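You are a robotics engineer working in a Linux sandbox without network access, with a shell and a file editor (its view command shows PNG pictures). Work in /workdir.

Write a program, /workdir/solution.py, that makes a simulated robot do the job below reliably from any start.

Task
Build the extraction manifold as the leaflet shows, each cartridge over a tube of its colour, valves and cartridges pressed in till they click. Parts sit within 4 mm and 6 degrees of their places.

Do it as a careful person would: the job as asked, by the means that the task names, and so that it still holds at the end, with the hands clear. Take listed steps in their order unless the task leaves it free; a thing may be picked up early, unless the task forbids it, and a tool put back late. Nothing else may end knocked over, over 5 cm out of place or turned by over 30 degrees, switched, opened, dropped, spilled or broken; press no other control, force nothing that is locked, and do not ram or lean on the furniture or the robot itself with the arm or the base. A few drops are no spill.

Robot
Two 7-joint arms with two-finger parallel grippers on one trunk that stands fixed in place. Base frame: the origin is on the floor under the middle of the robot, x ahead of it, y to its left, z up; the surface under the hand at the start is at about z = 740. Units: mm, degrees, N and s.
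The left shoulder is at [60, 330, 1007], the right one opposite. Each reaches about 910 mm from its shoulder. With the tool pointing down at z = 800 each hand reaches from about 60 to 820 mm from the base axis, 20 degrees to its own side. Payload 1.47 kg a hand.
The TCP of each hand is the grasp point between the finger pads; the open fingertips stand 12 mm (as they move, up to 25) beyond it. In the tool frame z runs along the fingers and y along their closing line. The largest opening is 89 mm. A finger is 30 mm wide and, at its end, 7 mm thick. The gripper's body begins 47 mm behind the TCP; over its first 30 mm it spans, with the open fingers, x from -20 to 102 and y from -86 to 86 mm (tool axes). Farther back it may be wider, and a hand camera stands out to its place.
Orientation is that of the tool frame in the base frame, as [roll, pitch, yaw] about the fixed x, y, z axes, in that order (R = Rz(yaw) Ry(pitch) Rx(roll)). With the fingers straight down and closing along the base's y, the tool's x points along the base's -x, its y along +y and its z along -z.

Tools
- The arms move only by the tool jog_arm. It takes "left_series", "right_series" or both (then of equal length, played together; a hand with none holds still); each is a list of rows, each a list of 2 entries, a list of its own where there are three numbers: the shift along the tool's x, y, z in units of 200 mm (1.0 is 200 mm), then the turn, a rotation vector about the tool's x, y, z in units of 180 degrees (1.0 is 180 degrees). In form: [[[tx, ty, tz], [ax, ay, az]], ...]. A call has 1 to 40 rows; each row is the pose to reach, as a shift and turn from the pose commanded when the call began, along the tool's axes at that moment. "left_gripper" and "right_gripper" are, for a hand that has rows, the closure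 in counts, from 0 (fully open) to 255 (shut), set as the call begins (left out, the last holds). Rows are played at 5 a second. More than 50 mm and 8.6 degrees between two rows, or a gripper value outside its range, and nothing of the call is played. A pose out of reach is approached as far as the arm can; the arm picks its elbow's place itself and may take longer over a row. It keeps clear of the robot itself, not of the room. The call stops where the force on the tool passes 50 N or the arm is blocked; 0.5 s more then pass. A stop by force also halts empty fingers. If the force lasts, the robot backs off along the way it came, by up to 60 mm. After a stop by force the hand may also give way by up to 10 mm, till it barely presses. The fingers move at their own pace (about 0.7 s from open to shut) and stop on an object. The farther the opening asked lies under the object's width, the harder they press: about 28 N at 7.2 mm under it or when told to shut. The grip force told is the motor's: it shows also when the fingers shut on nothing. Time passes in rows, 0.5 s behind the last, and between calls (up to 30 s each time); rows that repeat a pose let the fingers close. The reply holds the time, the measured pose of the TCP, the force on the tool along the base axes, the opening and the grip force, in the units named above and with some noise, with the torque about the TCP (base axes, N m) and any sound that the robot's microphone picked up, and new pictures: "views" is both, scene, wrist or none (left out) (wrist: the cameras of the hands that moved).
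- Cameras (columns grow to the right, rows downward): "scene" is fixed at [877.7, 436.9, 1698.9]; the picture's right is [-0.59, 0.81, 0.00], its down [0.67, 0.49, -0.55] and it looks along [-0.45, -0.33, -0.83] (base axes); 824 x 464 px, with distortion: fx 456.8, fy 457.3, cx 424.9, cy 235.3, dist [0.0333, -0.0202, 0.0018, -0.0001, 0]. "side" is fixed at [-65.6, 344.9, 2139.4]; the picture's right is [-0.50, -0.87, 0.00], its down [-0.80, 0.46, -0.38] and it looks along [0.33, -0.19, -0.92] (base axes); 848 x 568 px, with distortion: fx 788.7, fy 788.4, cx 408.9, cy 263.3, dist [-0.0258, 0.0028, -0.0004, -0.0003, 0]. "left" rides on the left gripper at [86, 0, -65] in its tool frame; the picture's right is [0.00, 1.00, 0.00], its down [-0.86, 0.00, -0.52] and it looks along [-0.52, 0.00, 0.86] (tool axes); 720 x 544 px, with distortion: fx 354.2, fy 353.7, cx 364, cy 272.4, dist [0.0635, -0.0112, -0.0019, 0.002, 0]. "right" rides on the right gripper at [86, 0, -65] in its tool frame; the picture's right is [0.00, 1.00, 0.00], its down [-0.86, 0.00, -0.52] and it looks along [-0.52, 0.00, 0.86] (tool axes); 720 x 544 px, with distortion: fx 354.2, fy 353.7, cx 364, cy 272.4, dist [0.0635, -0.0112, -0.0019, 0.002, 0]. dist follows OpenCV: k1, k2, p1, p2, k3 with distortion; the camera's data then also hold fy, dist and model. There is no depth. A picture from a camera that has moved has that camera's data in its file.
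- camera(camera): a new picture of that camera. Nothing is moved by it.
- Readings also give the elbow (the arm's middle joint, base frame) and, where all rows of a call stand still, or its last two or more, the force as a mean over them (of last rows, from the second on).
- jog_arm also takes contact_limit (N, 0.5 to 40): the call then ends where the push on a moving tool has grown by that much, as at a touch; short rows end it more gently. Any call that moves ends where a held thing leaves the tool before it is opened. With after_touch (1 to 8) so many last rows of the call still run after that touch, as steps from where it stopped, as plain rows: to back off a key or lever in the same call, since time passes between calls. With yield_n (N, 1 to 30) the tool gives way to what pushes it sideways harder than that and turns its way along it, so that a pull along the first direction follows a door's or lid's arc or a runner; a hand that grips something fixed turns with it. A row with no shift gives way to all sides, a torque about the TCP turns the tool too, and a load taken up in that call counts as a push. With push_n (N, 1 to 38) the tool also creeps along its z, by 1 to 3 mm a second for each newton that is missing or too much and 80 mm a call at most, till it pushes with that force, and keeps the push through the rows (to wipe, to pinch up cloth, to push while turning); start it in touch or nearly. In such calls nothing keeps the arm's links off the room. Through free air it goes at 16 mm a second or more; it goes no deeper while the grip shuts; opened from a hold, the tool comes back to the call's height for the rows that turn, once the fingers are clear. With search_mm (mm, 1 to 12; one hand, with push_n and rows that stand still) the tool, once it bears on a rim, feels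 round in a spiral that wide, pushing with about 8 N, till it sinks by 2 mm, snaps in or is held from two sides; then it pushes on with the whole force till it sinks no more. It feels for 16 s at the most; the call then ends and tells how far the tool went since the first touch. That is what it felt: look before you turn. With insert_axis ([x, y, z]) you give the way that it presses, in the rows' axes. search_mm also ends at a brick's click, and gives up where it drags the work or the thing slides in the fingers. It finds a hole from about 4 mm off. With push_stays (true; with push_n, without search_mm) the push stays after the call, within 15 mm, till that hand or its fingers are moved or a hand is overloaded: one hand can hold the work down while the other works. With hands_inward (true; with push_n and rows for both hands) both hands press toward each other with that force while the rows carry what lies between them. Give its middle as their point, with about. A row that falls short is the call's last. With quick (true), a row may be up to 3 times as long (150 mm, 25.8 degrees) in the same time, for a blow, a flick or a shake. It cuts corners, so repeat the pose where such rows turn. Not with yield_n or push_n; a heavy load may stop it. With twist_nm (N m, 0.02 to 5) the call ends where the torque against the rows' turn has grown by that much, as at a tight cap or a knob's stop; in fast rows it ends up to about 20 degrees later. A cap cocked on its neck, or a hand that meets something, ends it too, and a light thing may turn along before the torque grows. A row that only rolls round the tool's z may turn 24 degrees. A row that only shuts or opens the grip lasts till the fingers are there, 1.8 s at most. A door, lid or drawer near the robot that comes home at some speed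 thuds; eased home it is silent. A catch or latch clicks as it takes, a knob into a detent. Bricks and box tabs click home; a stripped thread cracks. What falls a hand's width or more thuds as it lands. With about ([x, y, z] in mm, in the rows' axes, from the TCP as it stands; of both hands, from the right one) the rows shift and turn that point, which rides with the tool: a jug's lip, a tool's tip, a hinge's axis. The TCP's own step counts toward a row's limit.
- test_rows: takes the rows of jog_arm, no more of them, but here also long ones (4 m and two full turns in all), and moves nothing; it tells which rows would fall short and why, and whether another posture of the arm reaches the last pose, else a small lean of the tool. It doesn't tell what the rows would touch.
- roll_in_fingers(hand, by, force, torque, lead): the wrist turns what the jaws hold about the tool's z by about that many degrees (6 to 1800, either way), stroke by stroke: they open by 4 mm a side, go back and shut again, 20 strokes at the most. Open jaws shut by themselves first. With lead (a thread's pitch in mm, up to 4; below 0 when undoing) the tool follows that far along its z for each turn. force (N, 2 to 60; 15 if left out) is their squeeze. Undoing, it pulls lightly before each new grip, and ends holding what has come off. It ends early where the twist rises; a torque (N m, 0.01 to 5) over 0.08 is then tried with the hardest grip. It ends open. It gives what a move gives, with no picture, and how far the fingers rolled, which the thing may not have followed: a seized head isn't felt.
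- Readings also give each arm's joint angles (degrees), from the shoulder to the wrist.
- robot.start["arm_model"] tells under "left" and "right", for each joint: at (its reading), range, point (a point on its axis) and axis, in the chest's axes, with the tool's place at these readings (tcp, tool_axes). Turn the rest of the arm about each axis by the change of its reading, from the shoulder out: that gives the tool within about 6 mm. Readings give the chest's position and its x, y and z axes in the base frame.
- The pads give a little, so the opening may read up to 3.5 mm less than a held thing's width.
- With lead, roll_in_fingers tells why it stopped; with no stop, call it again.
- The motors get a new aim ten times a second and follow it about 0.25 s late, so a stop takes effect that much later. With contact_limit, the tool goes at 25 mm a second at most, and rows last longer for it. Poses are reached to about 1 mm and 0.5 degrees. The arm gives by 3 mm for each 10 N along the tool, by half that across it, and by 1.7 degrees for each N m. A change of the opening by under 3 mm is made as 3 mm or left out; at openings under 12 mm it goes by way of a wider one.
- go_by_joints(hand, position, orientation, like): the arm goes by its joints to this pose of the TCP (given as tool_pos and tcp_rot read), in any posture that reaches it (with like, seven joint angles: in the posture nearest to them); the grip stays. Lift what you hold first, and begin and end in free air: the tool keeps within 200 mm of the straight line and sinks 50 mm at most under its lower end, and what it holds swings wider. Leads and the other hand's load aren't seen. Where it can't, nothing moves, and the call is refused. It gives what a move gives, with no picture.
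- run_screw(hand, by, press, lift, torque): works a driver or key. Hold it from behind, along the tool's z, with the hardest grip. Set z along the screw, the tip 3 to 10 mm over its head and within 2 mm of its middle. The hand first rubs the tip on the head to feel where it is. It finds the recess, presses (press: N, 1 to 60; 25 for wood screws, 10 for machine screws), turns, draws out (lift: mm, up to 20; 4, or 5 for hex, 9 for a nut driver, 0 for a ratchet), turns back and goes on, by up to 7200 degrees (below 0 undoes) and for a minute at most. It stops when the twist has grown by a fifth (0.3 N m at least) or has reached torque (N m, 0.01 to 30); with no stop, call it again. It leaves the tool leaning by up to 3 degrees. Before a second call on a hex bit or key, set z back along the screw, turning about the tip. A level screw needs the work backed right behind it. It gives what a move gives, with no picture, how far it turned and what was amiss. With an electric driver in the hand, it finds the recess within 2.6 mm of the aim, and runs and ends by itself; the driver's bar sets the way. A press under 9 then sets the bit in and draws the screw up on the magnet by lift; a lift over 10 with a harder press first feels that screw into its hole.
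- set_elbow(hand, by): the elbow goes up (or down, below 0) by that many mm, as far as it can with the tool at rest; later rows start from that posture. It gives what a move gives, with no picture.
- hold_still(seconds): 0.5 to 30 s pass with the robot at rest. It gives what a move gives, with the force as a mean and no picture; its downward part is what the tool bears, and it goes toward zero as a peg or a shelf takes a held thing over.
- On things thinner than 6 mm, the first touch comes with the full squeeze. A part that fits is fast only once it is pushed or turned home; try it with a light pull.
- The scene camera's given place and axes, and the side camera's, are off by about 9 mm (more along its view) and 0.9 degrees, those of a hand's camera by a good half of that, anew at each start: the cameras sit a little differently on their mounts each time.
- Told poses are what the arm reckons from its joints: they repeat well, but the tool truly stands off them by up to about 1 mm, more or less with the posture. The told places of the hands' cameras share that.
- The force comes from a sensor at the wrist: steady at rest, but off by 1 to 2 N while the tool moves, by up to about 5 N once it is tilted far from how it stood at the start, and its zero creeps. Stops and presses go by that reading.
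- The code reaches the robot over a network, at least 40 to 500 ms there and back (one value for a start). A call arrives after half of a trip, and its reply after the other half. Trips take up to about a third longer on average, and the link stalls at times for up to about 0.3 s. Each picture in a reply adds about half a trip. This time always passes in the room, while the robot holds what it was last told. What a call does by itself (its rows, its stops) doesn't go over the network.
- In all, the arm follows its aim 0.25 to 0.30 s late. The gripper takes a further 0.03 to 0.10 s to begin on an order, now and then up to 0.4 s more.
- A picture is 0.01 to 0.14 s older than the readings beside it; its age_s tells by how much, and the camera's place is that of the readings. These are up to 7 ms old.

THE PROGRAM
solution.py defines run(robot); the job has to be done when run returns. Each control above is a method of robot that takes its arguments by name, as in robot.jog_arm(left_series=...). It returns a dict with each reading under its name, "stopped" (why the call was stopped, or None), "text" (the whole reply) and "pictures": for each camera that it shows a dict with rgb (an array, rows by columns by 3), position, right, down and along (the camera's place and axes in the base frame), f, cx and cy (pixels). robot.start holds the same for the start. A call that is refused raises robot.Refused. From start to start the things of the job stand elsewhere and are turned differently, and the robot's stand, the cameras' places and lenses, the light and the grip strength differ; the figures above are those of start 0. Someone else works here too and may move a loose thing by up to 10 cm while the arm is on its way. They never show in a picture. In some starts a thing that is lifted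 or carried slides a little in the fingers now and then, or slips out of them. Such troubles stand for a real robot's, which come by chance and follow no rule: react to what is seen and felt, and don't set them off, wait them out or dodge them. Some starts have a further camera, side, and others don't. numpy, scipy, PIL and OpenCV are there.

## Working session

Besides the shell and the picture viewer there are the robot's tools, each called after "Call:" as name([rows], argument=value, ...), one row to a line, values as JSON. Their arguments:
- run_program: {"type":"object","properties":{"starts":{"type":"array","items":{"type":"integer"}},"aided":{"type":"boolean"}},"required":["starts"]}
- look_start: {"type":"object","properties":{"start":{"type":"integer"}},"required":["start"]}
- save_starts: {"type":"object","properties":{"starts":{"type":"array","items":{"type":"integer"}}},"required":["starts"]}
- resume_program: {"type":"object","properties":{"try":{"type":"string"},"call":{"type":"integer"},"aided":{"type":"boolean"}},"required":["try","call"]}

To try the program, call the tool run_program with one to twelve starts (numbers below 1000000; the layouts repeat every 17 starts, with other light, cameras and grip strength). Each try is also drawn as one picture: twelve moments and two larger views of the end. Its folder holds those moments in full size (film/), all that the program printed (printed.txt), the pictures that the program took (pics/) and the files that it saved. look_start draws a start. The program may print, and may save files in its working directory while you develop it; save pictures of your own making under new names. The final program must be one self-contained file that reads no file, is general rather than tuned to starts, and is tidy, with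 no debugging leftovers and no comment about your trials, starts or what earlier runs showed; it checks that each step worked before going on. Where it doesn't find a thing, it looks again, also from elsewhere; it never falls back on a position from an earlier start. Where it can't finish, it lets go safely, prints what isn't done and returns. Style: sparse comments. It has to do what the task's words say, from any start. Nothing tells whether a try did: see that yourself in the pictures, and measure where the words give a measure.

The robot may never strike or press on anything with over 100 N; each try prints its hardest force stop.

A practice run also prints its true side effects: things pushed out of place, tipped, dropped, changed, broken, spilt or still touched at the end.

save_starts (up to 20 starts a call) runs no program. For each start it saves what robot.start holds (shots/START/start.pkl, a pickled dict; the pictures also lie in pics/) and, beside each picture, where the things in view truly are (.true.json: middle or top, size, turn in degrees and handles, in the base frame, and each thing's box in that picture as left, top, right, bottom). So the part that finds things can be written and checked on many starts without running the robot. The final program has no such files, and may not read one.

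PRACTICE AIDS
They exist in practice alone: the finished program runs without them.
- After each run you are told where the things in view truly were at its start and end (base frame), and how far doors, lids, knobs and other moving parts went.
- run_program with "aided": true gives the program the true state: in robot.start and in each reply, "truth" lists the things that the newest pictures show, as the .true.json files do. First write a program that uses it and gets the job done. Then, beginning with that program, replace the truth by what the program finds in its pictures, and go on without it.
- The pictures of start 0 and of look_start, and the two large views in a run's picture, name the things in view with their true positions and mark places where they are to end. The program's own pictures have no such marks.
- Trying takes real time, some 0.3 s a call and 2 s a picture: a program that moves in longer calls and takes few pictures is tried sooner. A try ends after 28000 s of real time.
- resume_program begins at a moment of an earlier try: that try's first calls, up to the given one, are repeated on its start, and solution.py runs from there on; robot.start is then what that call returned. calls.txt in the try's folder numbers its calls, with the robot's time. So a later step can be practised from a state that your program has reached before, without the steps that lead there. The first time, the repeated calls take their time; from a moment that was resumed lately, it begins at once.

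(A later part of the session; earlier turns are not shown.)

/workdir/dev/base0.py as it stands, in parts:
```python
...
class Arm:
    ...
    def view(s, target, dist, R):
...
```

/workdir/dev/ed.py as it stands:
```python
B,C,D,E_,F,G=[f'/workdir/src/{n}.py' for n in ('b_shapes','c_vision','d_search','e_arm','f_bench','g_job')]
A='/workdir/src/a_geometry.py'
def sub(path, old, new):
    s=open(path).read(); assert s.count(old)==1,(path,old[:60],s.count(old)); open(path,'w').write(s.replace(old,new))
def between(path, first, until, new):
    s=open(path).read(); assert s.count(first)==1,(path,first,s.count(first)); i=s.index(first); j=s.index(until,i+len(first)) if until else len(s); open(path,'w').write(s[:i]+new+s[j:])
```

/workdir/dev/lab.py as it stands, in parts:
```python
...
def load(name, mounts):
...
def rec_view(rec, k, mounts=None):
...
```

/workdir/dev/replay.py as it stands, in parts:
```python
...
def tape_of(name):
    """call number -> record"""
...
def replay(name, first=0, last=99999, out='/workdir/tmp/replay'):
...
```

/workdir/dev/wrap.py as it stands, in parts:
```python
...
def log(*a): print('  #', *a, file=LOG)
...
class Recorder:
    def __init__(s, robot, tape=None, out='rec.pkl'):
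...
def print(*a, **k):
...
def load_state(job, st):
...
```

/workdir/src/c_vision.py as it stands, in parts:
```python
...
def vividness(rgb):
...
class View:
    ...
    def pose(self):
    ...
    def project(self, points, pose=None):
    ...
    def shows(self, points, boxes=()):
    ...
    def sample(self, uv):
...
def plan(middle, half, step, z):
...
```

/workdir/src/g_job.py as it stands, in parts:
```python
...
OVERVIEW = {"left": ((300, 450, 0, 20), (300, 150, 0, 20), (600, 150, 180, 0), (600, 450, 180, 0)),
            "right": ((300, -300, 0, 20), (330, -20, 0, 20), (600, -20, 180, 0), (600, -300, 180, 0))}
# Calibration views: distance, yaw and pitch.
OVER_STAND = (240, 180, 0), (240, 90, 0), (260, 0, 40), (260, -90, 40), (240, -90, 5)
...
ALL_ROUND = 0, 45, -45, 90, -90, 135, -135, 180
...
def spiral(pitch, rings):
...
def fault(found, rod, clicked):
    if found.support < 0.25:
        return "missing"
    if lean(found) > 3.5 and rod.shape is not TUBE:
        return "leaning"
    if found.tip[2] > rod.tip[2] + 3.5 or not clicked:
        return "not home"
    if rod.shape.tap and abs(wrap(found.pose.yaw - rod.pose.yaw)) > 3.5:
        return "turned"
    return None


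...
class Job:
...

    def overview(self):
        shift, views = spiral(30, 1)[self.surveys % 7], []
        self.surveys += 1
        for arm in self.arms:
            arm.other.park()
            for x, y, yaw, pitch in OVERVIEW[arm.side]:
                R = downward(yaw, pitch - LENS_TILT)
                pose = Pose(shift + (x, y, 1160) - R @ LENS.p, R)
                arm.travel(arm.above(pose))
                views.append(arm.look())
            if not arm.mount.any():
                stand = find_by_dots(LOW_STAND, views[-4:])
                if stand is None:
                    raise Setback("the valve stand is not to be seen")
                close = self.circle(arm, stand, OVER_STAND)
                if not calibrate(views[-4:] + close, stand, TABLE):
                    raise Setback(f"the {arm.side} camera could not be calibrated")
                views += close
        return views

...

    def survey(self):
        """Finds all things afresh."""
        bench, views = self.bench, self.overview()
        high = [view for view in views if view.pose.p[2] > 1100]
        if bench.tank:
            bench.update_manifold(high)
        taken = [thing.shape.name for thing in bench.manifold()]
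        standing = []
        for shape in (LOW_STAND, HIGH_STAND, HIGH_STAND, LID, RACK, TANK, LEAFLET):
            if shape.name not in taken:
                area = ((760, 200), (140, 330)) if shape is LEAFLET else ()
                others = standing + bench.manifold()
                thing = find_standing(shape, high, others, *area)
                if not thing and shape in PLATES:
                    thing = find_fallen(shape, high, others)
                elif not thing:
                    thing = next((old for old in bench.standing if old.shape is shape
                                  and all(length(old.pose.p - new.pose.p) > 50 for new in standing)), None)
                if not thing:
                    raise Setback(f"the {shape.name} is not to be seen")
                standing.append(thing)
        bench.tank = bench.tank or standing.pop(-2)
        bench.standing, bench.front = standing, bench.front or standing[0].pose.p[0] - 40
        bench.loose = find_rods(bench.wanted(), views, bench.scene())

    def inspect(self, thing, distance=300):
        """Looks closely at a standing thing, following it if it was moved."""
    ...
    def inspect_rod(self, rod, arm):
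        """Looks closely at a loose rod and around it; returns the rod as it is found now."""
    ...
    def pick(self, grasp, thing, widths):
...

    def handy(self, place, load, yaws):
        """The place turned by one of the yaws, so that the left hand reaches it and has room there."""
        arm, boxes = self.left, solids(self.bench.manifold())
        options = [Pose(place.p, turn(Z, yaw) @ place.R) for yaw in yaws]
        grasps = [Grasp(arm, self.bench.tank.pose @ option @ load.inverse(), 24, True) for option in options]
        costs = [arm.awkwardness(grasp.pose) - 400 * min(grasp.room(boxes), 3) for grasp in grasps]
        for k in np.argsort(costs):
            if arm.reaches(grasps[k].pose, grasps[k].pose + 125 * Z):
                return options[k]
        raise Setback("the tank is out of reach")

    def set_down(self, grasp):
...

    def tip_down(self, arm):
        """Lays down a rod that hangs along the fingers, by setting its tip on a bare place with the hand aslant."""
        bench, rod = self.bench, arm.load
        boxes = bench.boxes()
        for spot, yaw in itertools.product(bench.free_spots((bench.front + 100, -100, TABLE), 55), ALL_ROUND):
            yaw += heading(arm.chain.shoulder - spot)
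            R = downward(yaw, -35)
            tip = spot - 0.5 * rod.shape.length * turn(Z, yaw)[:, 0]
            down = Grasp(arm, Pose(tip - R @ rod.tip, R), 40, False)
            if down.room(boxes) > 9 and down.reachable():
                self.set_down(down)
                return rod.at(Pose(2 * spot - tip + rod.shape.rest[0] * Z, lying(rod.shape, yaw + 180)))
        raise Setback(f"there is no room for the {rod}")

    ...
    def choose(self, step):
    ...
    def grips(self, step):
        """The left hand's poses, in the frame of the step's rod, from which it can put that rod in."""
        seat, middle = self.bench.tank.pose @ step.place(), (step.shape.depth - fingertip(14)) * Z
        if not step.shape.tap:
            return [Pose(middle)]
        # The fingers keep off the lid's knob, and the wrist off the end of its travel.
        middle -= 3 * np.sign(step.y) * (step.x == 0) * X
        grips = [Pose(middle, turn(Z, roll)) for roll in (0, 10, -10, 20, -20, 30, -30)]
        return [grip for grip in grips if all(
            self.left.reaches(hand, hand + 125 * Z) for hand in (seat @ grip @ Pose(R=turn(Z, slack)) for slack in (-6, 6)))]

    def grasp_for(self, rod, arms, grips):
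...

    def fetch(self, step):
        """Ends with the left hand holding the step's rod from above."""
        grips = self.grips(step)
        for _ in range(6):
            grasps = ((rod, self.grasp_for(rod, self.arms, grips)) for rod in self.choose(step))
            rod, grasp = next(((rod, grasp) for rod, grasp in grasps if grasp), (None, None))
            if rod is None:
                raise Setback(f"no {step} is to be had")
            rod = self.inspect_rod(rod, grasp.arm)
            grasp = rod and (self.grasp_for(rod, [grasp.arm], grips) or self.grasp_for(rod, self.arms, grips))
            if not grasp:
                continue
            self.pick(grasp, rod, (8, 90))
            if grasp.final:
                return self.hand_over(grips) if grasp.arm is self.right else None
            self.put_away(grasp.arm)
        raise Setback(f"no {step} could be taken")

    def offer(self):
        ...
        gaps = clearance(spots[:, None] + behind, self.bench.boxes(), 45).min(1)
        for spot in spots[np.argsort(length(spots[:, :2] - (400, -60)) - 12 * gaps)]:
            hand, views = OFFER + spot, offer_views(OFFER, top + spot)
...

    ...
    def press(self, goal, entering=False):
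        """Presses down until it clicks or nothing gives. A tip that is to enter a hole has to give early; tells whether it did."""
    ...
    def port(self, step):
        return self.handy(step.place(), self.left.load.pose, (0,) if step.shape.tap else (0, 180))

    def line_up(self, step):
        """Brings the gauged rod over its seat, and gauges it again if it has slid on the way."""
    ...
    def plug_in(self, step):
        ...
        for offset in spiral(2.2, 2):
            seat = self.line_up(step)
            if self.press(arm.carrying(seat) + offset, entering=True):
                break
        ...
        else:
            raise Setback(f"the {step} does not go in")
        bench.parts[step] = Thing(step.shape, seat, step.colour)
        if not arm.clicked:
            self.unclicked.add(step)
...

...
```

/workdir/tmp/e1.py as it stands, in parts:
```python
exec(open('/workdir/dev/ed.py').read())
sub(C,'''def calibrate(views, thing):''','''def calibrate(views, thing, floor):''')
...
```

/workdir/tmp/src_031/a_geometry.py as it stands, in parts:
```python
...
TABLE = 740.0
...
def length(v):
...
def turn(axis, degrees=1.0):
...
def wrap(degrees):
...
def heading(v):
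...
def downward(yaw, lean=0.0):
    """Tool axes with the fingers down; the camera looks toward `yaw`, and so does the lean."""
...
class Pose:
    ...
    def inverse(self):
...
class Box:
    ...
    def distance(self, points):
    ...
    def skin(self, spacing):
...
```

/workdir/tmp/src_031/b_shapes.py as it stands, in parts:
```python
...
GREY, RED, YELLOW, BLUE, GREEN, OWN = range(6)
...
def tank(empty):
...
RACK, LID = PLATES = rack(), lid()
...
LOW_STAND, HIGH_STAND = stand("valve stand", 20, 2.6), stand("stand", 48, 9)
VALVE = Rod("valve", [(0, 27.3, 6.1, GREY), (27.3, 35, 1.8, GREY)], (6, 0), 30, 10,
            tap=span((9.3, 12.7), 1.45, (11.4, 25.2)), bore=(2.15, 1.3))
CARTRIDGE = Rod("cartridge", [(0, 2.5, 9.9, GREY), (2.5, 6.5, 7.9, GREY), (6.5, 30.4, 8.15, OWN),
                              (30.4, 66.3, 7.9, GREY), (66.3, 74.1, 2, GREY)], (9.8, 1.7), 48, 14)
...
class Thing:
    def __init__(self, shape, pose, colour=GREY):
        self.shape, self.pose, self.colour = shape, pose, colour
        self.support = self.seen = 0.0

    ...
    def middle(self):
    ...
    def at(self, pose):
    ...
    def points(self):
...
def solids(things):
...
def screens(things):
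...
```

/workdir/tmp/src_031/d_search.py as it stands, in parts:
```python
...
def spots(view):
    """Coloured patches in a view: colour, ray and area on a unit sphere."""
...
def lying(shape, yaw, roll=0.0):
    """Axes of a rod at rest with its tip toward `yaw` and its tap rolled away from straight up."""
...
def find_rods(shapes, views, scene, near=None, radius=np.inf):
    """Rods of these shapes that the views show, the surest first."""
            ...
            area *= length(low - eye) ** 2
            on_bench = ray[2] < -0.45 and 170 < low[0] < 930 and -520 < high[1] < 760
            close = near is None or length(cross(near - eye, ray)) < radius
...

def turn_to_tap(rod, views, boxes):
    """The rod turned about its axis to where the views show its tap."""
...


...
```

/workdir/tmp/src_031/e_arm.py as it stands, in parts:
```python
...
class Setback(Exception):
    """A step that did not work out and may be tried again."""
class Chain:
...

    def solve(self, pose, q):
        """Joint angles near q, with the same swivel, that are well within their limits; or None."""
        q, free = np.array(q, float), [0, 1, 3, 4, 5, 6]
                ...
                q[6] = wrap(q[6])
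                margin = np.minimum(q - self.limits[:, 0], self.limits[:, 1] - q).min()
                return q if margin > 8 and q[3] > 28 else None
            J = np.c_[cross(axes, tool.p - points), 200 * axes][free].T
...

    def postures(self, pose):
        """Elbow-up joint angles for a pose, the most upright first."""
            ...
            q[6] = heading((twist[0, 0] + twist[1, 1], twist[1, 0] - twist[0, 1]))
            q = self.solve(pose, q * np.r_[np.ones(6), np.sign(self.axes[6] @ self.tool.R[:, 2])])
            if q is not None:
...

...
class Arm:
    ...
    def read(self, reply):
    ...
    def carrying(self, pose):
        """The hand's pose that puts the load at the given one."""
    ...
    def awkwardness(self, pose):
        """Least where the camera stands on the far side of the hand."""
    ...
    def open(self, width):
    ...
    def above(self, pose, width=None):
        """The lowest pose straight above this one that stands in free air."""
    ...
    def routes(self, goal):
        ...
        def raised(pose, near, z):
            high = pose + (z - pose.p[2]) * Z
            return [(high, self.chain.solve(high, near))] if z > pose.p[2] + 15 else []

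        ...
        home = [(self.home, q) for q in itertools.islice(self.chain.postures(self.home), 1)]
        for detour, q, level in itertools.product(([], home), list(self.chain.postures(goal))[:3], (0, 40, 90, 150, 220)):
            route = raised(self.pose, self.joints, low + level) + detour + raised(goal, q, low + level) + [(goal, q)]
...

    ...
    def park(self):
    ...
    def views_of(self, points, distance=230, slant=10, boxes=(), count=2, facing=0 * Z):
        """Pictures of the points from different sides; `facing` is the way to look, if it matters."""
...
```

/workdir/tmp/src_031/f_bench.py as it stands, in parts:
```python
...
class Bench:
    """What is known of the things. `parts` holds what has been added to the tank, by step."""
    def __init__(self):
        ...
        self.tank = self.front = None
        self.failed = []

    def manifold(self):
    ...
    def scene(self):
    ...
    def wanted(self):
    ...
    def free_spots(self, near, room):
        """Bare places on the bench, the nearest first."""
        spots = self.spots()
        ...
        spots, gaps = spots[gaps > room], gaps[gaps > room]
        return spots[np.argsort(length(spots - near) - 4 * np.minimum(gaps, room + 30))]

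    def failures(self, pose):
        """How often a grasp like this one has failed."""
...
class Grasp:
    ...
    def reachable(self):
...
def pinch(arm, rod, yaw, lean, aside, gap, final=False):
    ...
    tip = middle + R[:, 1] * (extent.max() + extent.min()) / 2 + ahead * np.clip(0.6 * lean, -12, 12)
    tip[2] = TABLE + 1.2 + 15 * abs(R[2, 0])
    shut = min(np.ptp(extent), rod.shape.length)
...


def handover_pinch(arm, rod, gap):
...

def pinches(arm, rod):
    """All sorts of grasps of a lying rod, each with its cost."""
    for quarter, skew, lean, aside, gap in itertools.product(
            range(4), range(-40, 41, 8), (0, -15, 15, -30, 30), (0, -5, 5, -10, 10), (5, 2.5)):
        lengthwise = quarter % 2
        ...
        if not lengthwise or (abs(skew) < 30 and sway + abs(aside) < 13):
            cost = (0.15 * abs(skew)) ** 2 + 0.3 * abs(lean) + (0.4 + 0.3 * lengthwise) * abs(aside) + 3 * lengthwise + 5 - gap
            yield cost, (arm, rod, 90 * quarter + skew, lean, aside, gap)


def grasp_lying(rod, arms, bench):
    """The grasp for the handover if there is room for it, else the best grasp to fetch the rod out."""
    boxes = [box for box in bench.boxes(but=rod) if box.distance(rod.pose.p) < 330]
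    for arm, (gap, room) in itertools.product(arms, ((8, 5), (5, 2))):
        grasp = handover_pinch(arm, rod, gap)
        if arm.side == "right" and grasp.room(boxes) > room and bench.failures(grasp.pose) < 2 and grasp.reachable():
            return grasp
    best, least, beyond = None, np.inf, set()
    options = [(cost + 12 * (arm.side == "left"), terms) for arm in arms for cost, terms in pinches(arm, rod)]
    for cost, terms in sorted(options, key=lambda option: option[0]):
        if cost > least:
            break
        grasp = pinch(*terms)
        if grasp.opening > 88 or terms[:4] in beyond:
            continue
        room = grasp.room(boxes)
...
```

View /workdir/tmp/m.png

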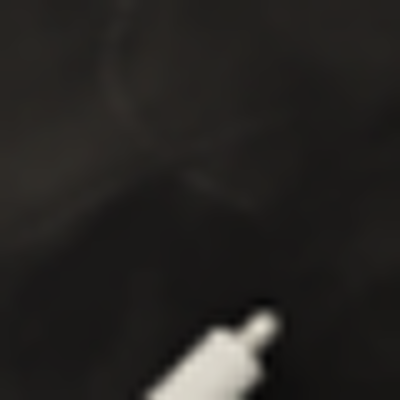

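```bash
cd /workdir && cat tmp/o1.txt; cat > tmp/e2.py <<'E'
exec(open('/workdir/dev/ed.py').read())
# margins
sub(E_,'''    def solve(self, pose, q):
        """Joint angles near q, with the same swivel, that are well within their limits; or None."""''','''    def solve(self, pose, q, margin=8):
        """Joint angles near q, with the same swivel, that keep that margin from their limits; or None."""''')
sub(E_,'''                margin = np.minimum(q - self.limits[:, 0], self.limits[:, 1] - q).min()
                return q if margin > 8 and q[3] > 28 else None''','''                return q if min(*(q - self.limits[:, 0]), *(self.limits[:, 1] - q), q[3] - 20) > margin else None''')
sub(E_,'def postures(self, pose):','def postures(self, pose, margin=8):')
sub(E_,'q = self.solve(pose, q * np.r_[np.ones(6), np.sign(self.axes[6] @ self.tool.R[:, 2])])','q = self.solve(pose, q * np.r_[np.ones(6), np.sign(self.axes[6] @ self.tool.R[:, 2])], margin)')
sub(E_,'self.chain.solve(high, near))]','self.chain.solve(high, near, 3))]')
sub(E_,'''        for detour, q, level in itertools.product(([], home), list(self.chain.postures(goal))[:3], (0, 40, 90, 150, 220)):''','''        postures = list(self.chain.postures(goal)) or list(self.chain.postures(goal, 5))
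        for detour, q, level in itertools.product(([], home), postures[:3], (0, 40, 90, 150, 220)):''')
# things know what they rest on
sub(B,'''    def __init__(self, shape, pose, colour=GREY):
        self.shape, self.pose, self.colour = shape, pose, colour
''','''    def __init__(self, shape, pose, colour=GREY, floor=TABLE):
        self.shape, self.pose, self.colour, self.floor = shape, pose, colour, floor
''')
sub(F,'tip[2] = TABLE + 1.2','tip[2] = rod.floor + 1.2')
sub(F,'''def pinches(arm, rod):''','''def pinches(arm, rod, gaps):''')
sub(F,'(0, -5, 5, -10, 10), (5, 2.5)):','(0, -5, 5, -10, 10), gaps):')
sub(F,'+ 3 * lengthwise + 5 - gap','+ 3 * lengthwise + gaps[0] - gap')
between(F,'def grasp_lying(rod, arms, bench):','    for cost, terms in sorted(','''def grasp_lying(rod, arms, bench):
    """The grasp for the handover if there is room for it, else the best grasp to fetch the rod out."""
    boxes = bench.boxes(but=rod)
    for arm, (gap, room) in itertools.product(arms, ((8, 5), (5, 2))):
        grasp = handover_pinch(arm, rod, gap)
        if arm.side == "right" and grasp.room(boxes) > room and bench.failures(grasp.pose) < 2 and grasp.reachable():
            return grasp
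    return grasp_anyhow(rod, arms, bench, (5, 2.5))


def grasp_anyhow(rod, arms, bench, gaps):
    boxes = [box for box in bench.boxes(but=rod) if box.distance(rod.pose.p) < 330]
    best, least, beyond = None, np.inf, set()
    options = [(cost + 12 * (arm.side == "left"), terms) for arm in arms for cost, terms in pinches(arm, rod, gaps)]
''')
sub(F,'''        """Bare places on the bench, the nearest first."""''','''        """Bare places on the bench, first those that are near and not at its front."""''')
sub(F,'''        return spots[np.argsort(length(spots - near) - 4 * np.minimum(gaps, room + 30))]''','''        brink = np.maximum(self.front + 120 - spots[:, 0], 0)
        return spots[np.argsort(length(spots - near) + 2 * brink - 4 * np.minimum(gaps, room + 30))]''')
sub(D,'170 < low[0] < 930 and -520 < high[1] < 760','170 < low[0] < 930 and -720 < high[1] < 920')
sub(D,'''def turn_to_tap(''','''def find_strays(shape, colour, views, known, middle, half):
    """Rough poses of rods that are not among the known things, the largest patch first.

    On the bench any pale or coloured patch counts; on top of other things only a coloured one.
    """
    boxes, found = [Box(box.pose, box.half + 5) for box in solids(known)], []
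    grids = [plan(middle, half, 2, TABLE + 6)] + [thing.pose(plan((0, 0), thing.shape.half, 2, thing.shape.top + 6))
                                                  for thing in known if thing.shape in (LOW_STAND, HIGH_STAND, LID)]
    for grid in grids:
        shown = np.array([view.shows(grid, boxes) for view in views])
        rgb = np.array([view.sample(view.project(grid)) for view in views])
        grey = rgb.mean(-1)
        pale = (grey > 1.8 * ndimage.grey_opening(grey, (1, 21, 21)) + 25) & (grid is grids[0])
        patches = shown & (pale | (vividness(rgb)[colour] > 0.2))
        votes = ndimage.maximum_filter(patches, (1, 5, 5)).sum(0)
        labels, count = ndimage.label(votes >= np.maximum(2, 0.5 * shown.sum(0)))
        for label in range(1, count + 1):
            clouds = [grid[patch] for patch in patches & (labels == label) if patch.sum() > 3]
            if len(clouds) > 1 and max(map(len, clouds)) < 500:
                axis = np.linalg.eigh(sum(np.cov(cloud.T) for cloud in clouds))[1][:, -1]
                place, R = np.vstack(clouds).mean(0), lying(shape, heading(axis))
                stray = Thing(shape, Pose(place - shape.length / 2 * R[:, 2], R), colour, place[2] - 6)
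                stray.seen = np.mean([len(cloud) for cloud in clouds])
                found.append(stray)
    return sorted(found, key=lambda stray: -stray.seen)


def turn_to_tap(''')
# job
sub(G,'''# Calibration views''','''OUTSKIRTS = {"left": ((750, 400, 180, 0), (600, 740, 180, 0), (300, 740, 0, 20)),
             "right": ((750, -200, 180, 0), (600, -560, 180, 0), (300, -560, 0, 20))}
# Calibration views''')
sub(G,'if found.support < 0.25:','if found.support < 0.18:')
between(G,'    def overview(self):','                R = downward(yaw, pitch','''    def overview(self, wide):
        shift, views = spiral(30, 1)[self.surveys % 7], []
        self.surveys += 1
        for arm in self.arms:
            arm.other.park()
            for x, y, yaw, pitch in OVERVIEW[arm.side] + wide * OUTSKIRTS[arm.side]:
''')
sub(G,'''    def survey(self):
        """Finds all things afresh."""
        bench, views = self.bench, self.overview()''','''    def survey(self, wide=False):
        """Finds all things afresh; returns the pictures."""
        bench, views = self.bench, self.overview(wide)''')
sub(G,'''        bench.loose = find_rods(bench.wanted(), views, bench.scene())
''','''        bench.loose = find_rods(bench.wanted(), views, bench.scene())
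        return views
''')
between(G,'    def handy(self, place, load, yaws):','        for k in np.argsort','''    def handy(self, place, load, yaws, strict=False):
        """The place turned by one of the yaws, so that the left hand reaches it and has room there."""
        arm, boxes = self.left, solids(self.bench.manifold())
        options = [Pose(place.p, turn(Z, yaw) @ place.R) for yaw in yaws]
        grasps = [Grasp(arm, self.bench.tank.pose @ option @ load.inverse(), 24, True) for option in options]
        costs = np.abs(yaws) if strict else [arm.awkwardness(grasp.pose) - 400 * min(grasp.room(boxes), 3) for grasp in grasps]
''')
between(G,'    def tip_down(self, arm):','        raise Setback(f"there is no room for the {rod}")','''    def tip_down(self, arm):
        """Lets go of a rod just over a bare place with the hand aslant, so that it comes to lie on its side."""
        bench, rod = self.bench, arm.load
        boxes = bench.boxes()
        for spot, yaw in itertools.product(bench.free_spots((bench.front + 150, -100, TABLE), 55), ALL_ROUND):
            yaw += heading(arm.chain.shoulder - spot)
            R = downward(yaw, -35)
            down = Grasp(arm, Pose(spot - np.r_[R[:2] @ rod.middle, (arm.skin() @ R[2]).min()], R), 40, False)
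            if down.room(boxes) > 9 and down.reachable():
                self.set_down(down)
                R = lying(rod.shape, yaw + 180)
                return rod.at(Pose(spot + rod.shape.rest[0] * Z - rod.shape.length / 2 * R[:, 2], R))
''')
sub(G,'for slack in (-6, 6)))]','for slack in (-6, 0, 6)))]')
between(G,'    def fetch(self, step):','            rod = self.inspect_rod(','''    def best_grasp(self, step, grips):
        grasps = ((rod, self.grasp_for(rod, self.arms, grips)) for rod in self.choose(step))
        return next(((rod, grasp) for rod, grasp in grasps if grasp), None)

    def retrieve(self, step, views):
        """Lays a rod that has gone astray on the bare bench."""
        bench, gaps = self.bench, (14, 9, 5)
        find = functools.partial(find_strays, step.shape, step.colour, known=bench.scene() + bench.loose)
        for stray in find(views, middle=(bench.front + 290, 100), half=(350, 820)):
            grasp = sum(length(stray.middle - tried) < 20 for tried in bench.tried) < 2 and grasp_anyhow(stray, self.arms, bench, gaps)
            if not grasp:
                continue
            bench.tried.append(stray.middle)
            close = grasp.arm.views_of(stray.points(), 230, 20, screens(bench.scene()), 3)
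            for found in find(close, middle=stray.middle[:2], half=(80, 80)) if close else ():
                grasp = length(found.middle - stray.middle) < 30 and grasp_anyhow(found, self.arms, bench, gaps)
                if grasp:
                    self.pick(grasp, found, (8, 90))
                    bench.loose.append(self.tip_down(grasp.arm))
                    return

    def fetch(self, step):
        """Ends with the left hand holding the step's rod from above."""
        grips = self.grips(step)
        if not self.best_grasp(step, grips):
            views = self.survey(wide=True)
            if not self.best_grasp(step, grips):
                self.retrieve(step, views)
        for _ in range(6):
            rod, grasp = self.best_grasp(step, grips) or (None, None)
            if rod is None:
                raise Setback(f"no {step} is to be had")
''')
sub(F,'''        self.failed = []
''','''        self.failed, self.tried = [], []
''')
sub(G,'length(spots[:, :2] - (400, -60)) - 12 * gaps','length((spots[:, :2] - (self.bench.front + 170, -60)) * (2, 1)) - 12 * gaps')
sub(G,'''        return self.handy(step.place(), self.left.load.pose, (0,) if step.shape.tap else (0, 180))
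''','''        """A valve whose place is beyond the wrist's travel goes in turned, and is set right later."""
        yaws = range(-20, 21, 4) if step.shape.tap else (0, 180)
        return self.handy(step.place(), self.left.load.pose, yaws, strict=bool(step.shape.tap))
''')
sub(G,'''        bench.parts[step] = Thing(step.shape, seat, step.colour)
        if not arm.clicked:''','''        bench.parts[step] = Thing(step.shape, bench.tank.pose @ step.place(), step.colour)
        if not arm.clicked:''')
sub(G,'''            seat = self.line_up(step)
            if self.press(arm.carrying(seat) + offset, entering=True):''','''            seat = self.line_up(step)
            if self.press(arm.carrying(seat) + offset, entering=True):''')
E
python3 tmp/e2.py; cat > tmp/a9.py <<'E'
"""strays in the surveys of a tape"""
exec(open('/workdir/dev/replay.py').read())
import re
REPLAY=None; os.makedirs('tmp/replay',exist_ok=True); os.chdir('tmp/replay'); exec(open('/workdir/dev/wrap.py').read()); os.chdir('/workdir')
def survey_at(run,after):
    T=tape_of(run); txt=open(f'runs/{run}/log.txt').read()
    n=max(int(k) for k in re.findall(r'# state (\d+)',txt) if int(k)<=after); st=pickle.load(open(f'runs/{run}/state{n}.pkl','rb'))
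    class J: pass
    job=J(); job.bench=Bench(); job.arms=[J(),J()]
    for a in job.arms: a.mount=np.zeros(6)
    load_state(job,st); M=dict(zip(('left','right'),st['mounts']))
    ks=[int(a) for a in re.findall(r'^(\d+) \S*survey>overview>look',txt,re.M) if int(a)>after][:8]
    return job.bench,[rec_view(T,k,M) for k in ks],T
if __name__=='__main__':
    bench,V,T=survey_at(sys.argv[1],int(sys.argv[2]))
    bench.loose=find_rods(bench.wanted(),V,bench.scene()); print([str(r) for r in bench.loose])
    for shape,colour in ((VALVE,GREEN),(CARTRIDGE,RED),(CARTRIDGE,YELLOW),(CARTRIDGE,BLUE)):
        t0=time.time()
        for s in find_strays(shape,colour,V,bench.scene()+bench.loose,(bench.front+290,100),(350,820)): print(s,s.middle,round(heading(s.pose.R[:,2])),s.floor,s.seen)
        print('--',time.time()-t0)
E
python3 tmp/a9.py 031_start49 625
```

```text
031_start47
   l True [-0.76 -2.63  4.89  0.03  0.05 -0.41]
   r True [ 4.09  4.09  4.42  0.5   0.28 -0.44]
   valve stand:0.95/z-0.1 stand:0.78/z-2.3 stand:0.68/z1.8 lid:0.94/z2.0 rack:0.85/z1.5 tank:0.75/z-0.1 leaflet:0.75/z1.7
   valve [0.92, 0.91, 0.86, 0.83, 0.79, 0.79]
   cartridge [0.92, 0.88, 0.86, 0.84, 0.82, 0.79]
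   tube [0.86, 0.84, 0.83, 0.8, 0.79, 0.6]
031_start48
   l True [-2.44  1.83  1.18 -0.06  0.32 -0.46]
   r True [-1.99 -1.45 -2.31 -0.19  0.01  0.33]
   valve stand:0.77/z0.5 stand:0.93/z-1.6 stand:0.68/z3.4 lid:0.98/z1.0 rack:0.90/z0.9 tank:0.87/z0.4 leaflet:0.85/z0.1
   valve [0.92, 0.92, 0.91, 0.9, 0.89, 0.8]
   cartridge [0.93, 0.92, 0.87, 0.87, 0.87, 0.7]
   tube [0.87, 0.82, 0.82, 0.79, 0.76, 0.73]
031_start49
   l True [ 7.56 -0.12 -2.93  0.53  0.28 -0.1 ]
   r True [ 0.1   2.53  2.57 -0.21  0.51  0.03]
   valve stand:0.92/z0.5 stand:0.78/z-1.6 stand:0.74/z3.1 lid:0.99/z1.5 rack:0.90/z1.0 tank:0.83/z0.4 leaflet:0.81/z1.4
   valve [0.93, 0.93, 0.89, 0.88, 0.87, 0.83]
   cartridge [0.94, 0.92, 0.91, 0.87, 0.84, 0.81]
   tube [0.84, 0.78, 0.75, 0.71, 0.67, 0.66]
031_start50
   l True [ 1.71 -2.28  4.4   0.2  -0.26 -0.29]
   r True [ 1.42  1.75  2.59  0.12 -0.04 -0.21]
   valve stand:0.80/z0.6 stand:0.75/z-0.6 stand:0.67/z3.6 lid:0.97/z3.0 rack:0.77/z2.4 tank:0.82/z1.7 leaflet:0.72/z0.3
   valve [0.92, 0.92, 0.91, 0.9, 0.88, 0.85]
   cartridge [0.93, 0.89, 0.81, 0.8, 0.76, 0.58]
   tube [0.81, 0.8, 0.79, 0.76, 0.75, 0.7]
031_start52
   l True [-1.44  0.04 -3.37  0.22  0.32 -0.59]
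   r True [  1.13  -5.14 -10.35  -0.34  -0.33  -0.68]
   valve stand:0.86/z0.2 stand:0.74/z-2.3 stand:0.67/z2.4 lid:0.85/z0.9 rack:0.81/z0.3 tank:0.83/z-0.3 leaflet:0.71/z-0.7
   valve [0.93, 0.91, 0.9, 0.89, 0.78, 0.76]
   cartridge [0.85, 0.79, 0.74, 0.72, 0.7, 0.7]
   tube [0.78, 0.74, 0.68, 0.65, 0.6, 0.56]
031_start56
   l True [ 2.64 -0.62 -5.44  0.04 -0.03  0.06]
   r True [-1.54 -0.05 -2.11  0.04  0.    0.49]
   valve stand:0.75/z0.7 stand:0.88/z-1.5 stand:0.75/z2.5 lid:1.00/z1.2 rack:0.91/z0.8 tank:0.87/z0.5 leaflet:0.89/z0.4
   valve [0.9, 0.9, 0.89, 0.89, 0.86, 0.79]
   cartridge [0.9, 0.9, 0.87, 0.86, 0.86, 0.86]
   tube [0.85, 0.82, 0.82, 0.79, 0.78, 0.72]
031_start58
   l True [ 2.72  1.29  1.9   0.44  0.24 -0.14]
   r True [ 1.91  1.16 -3.77  0.09 -0.1   0.13]
   valve stand:0.77/z0.3 stand:0.92/z-2.2 stand:0.72/z2.1 lid:0.99/z1.1 rack:0.94/z0.2 tank:0.89/z-0.3 leaflet:0.86/z0.5
   valve [0.92, 0.89, 0.89, 0.89, 0.86, 0.78]
   cartridge [0.93, 0.9, 0.87, 0.87, 0.86, 0.81]
   tube [0.86, 0.83, 0.81, 0.8, 0.79, 0.7]
031_start59
['blue cartridge', 'blue cartridge', 'red cartridge', 'red cartridge', 'yellow cartridge', 'yellow cartridge']
valve [484.9 -21.  793.8] 117 787.7762279161312 18.25
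valve [480.2 624.5 746. ] 98 740.0 5.5
-- 15.136328220367432
red cartridge [480.2 624.5 746. ] 98 740.0 5.5
-- 14.228322744369507
yellow cartridge [480.2 624.5 746. ] 98 740.0 5.5
-- 17.191486835479736
blue cartridge [480.2 624.5 746. ] 98 740.0 5.5
-- 13.299718141555786
```

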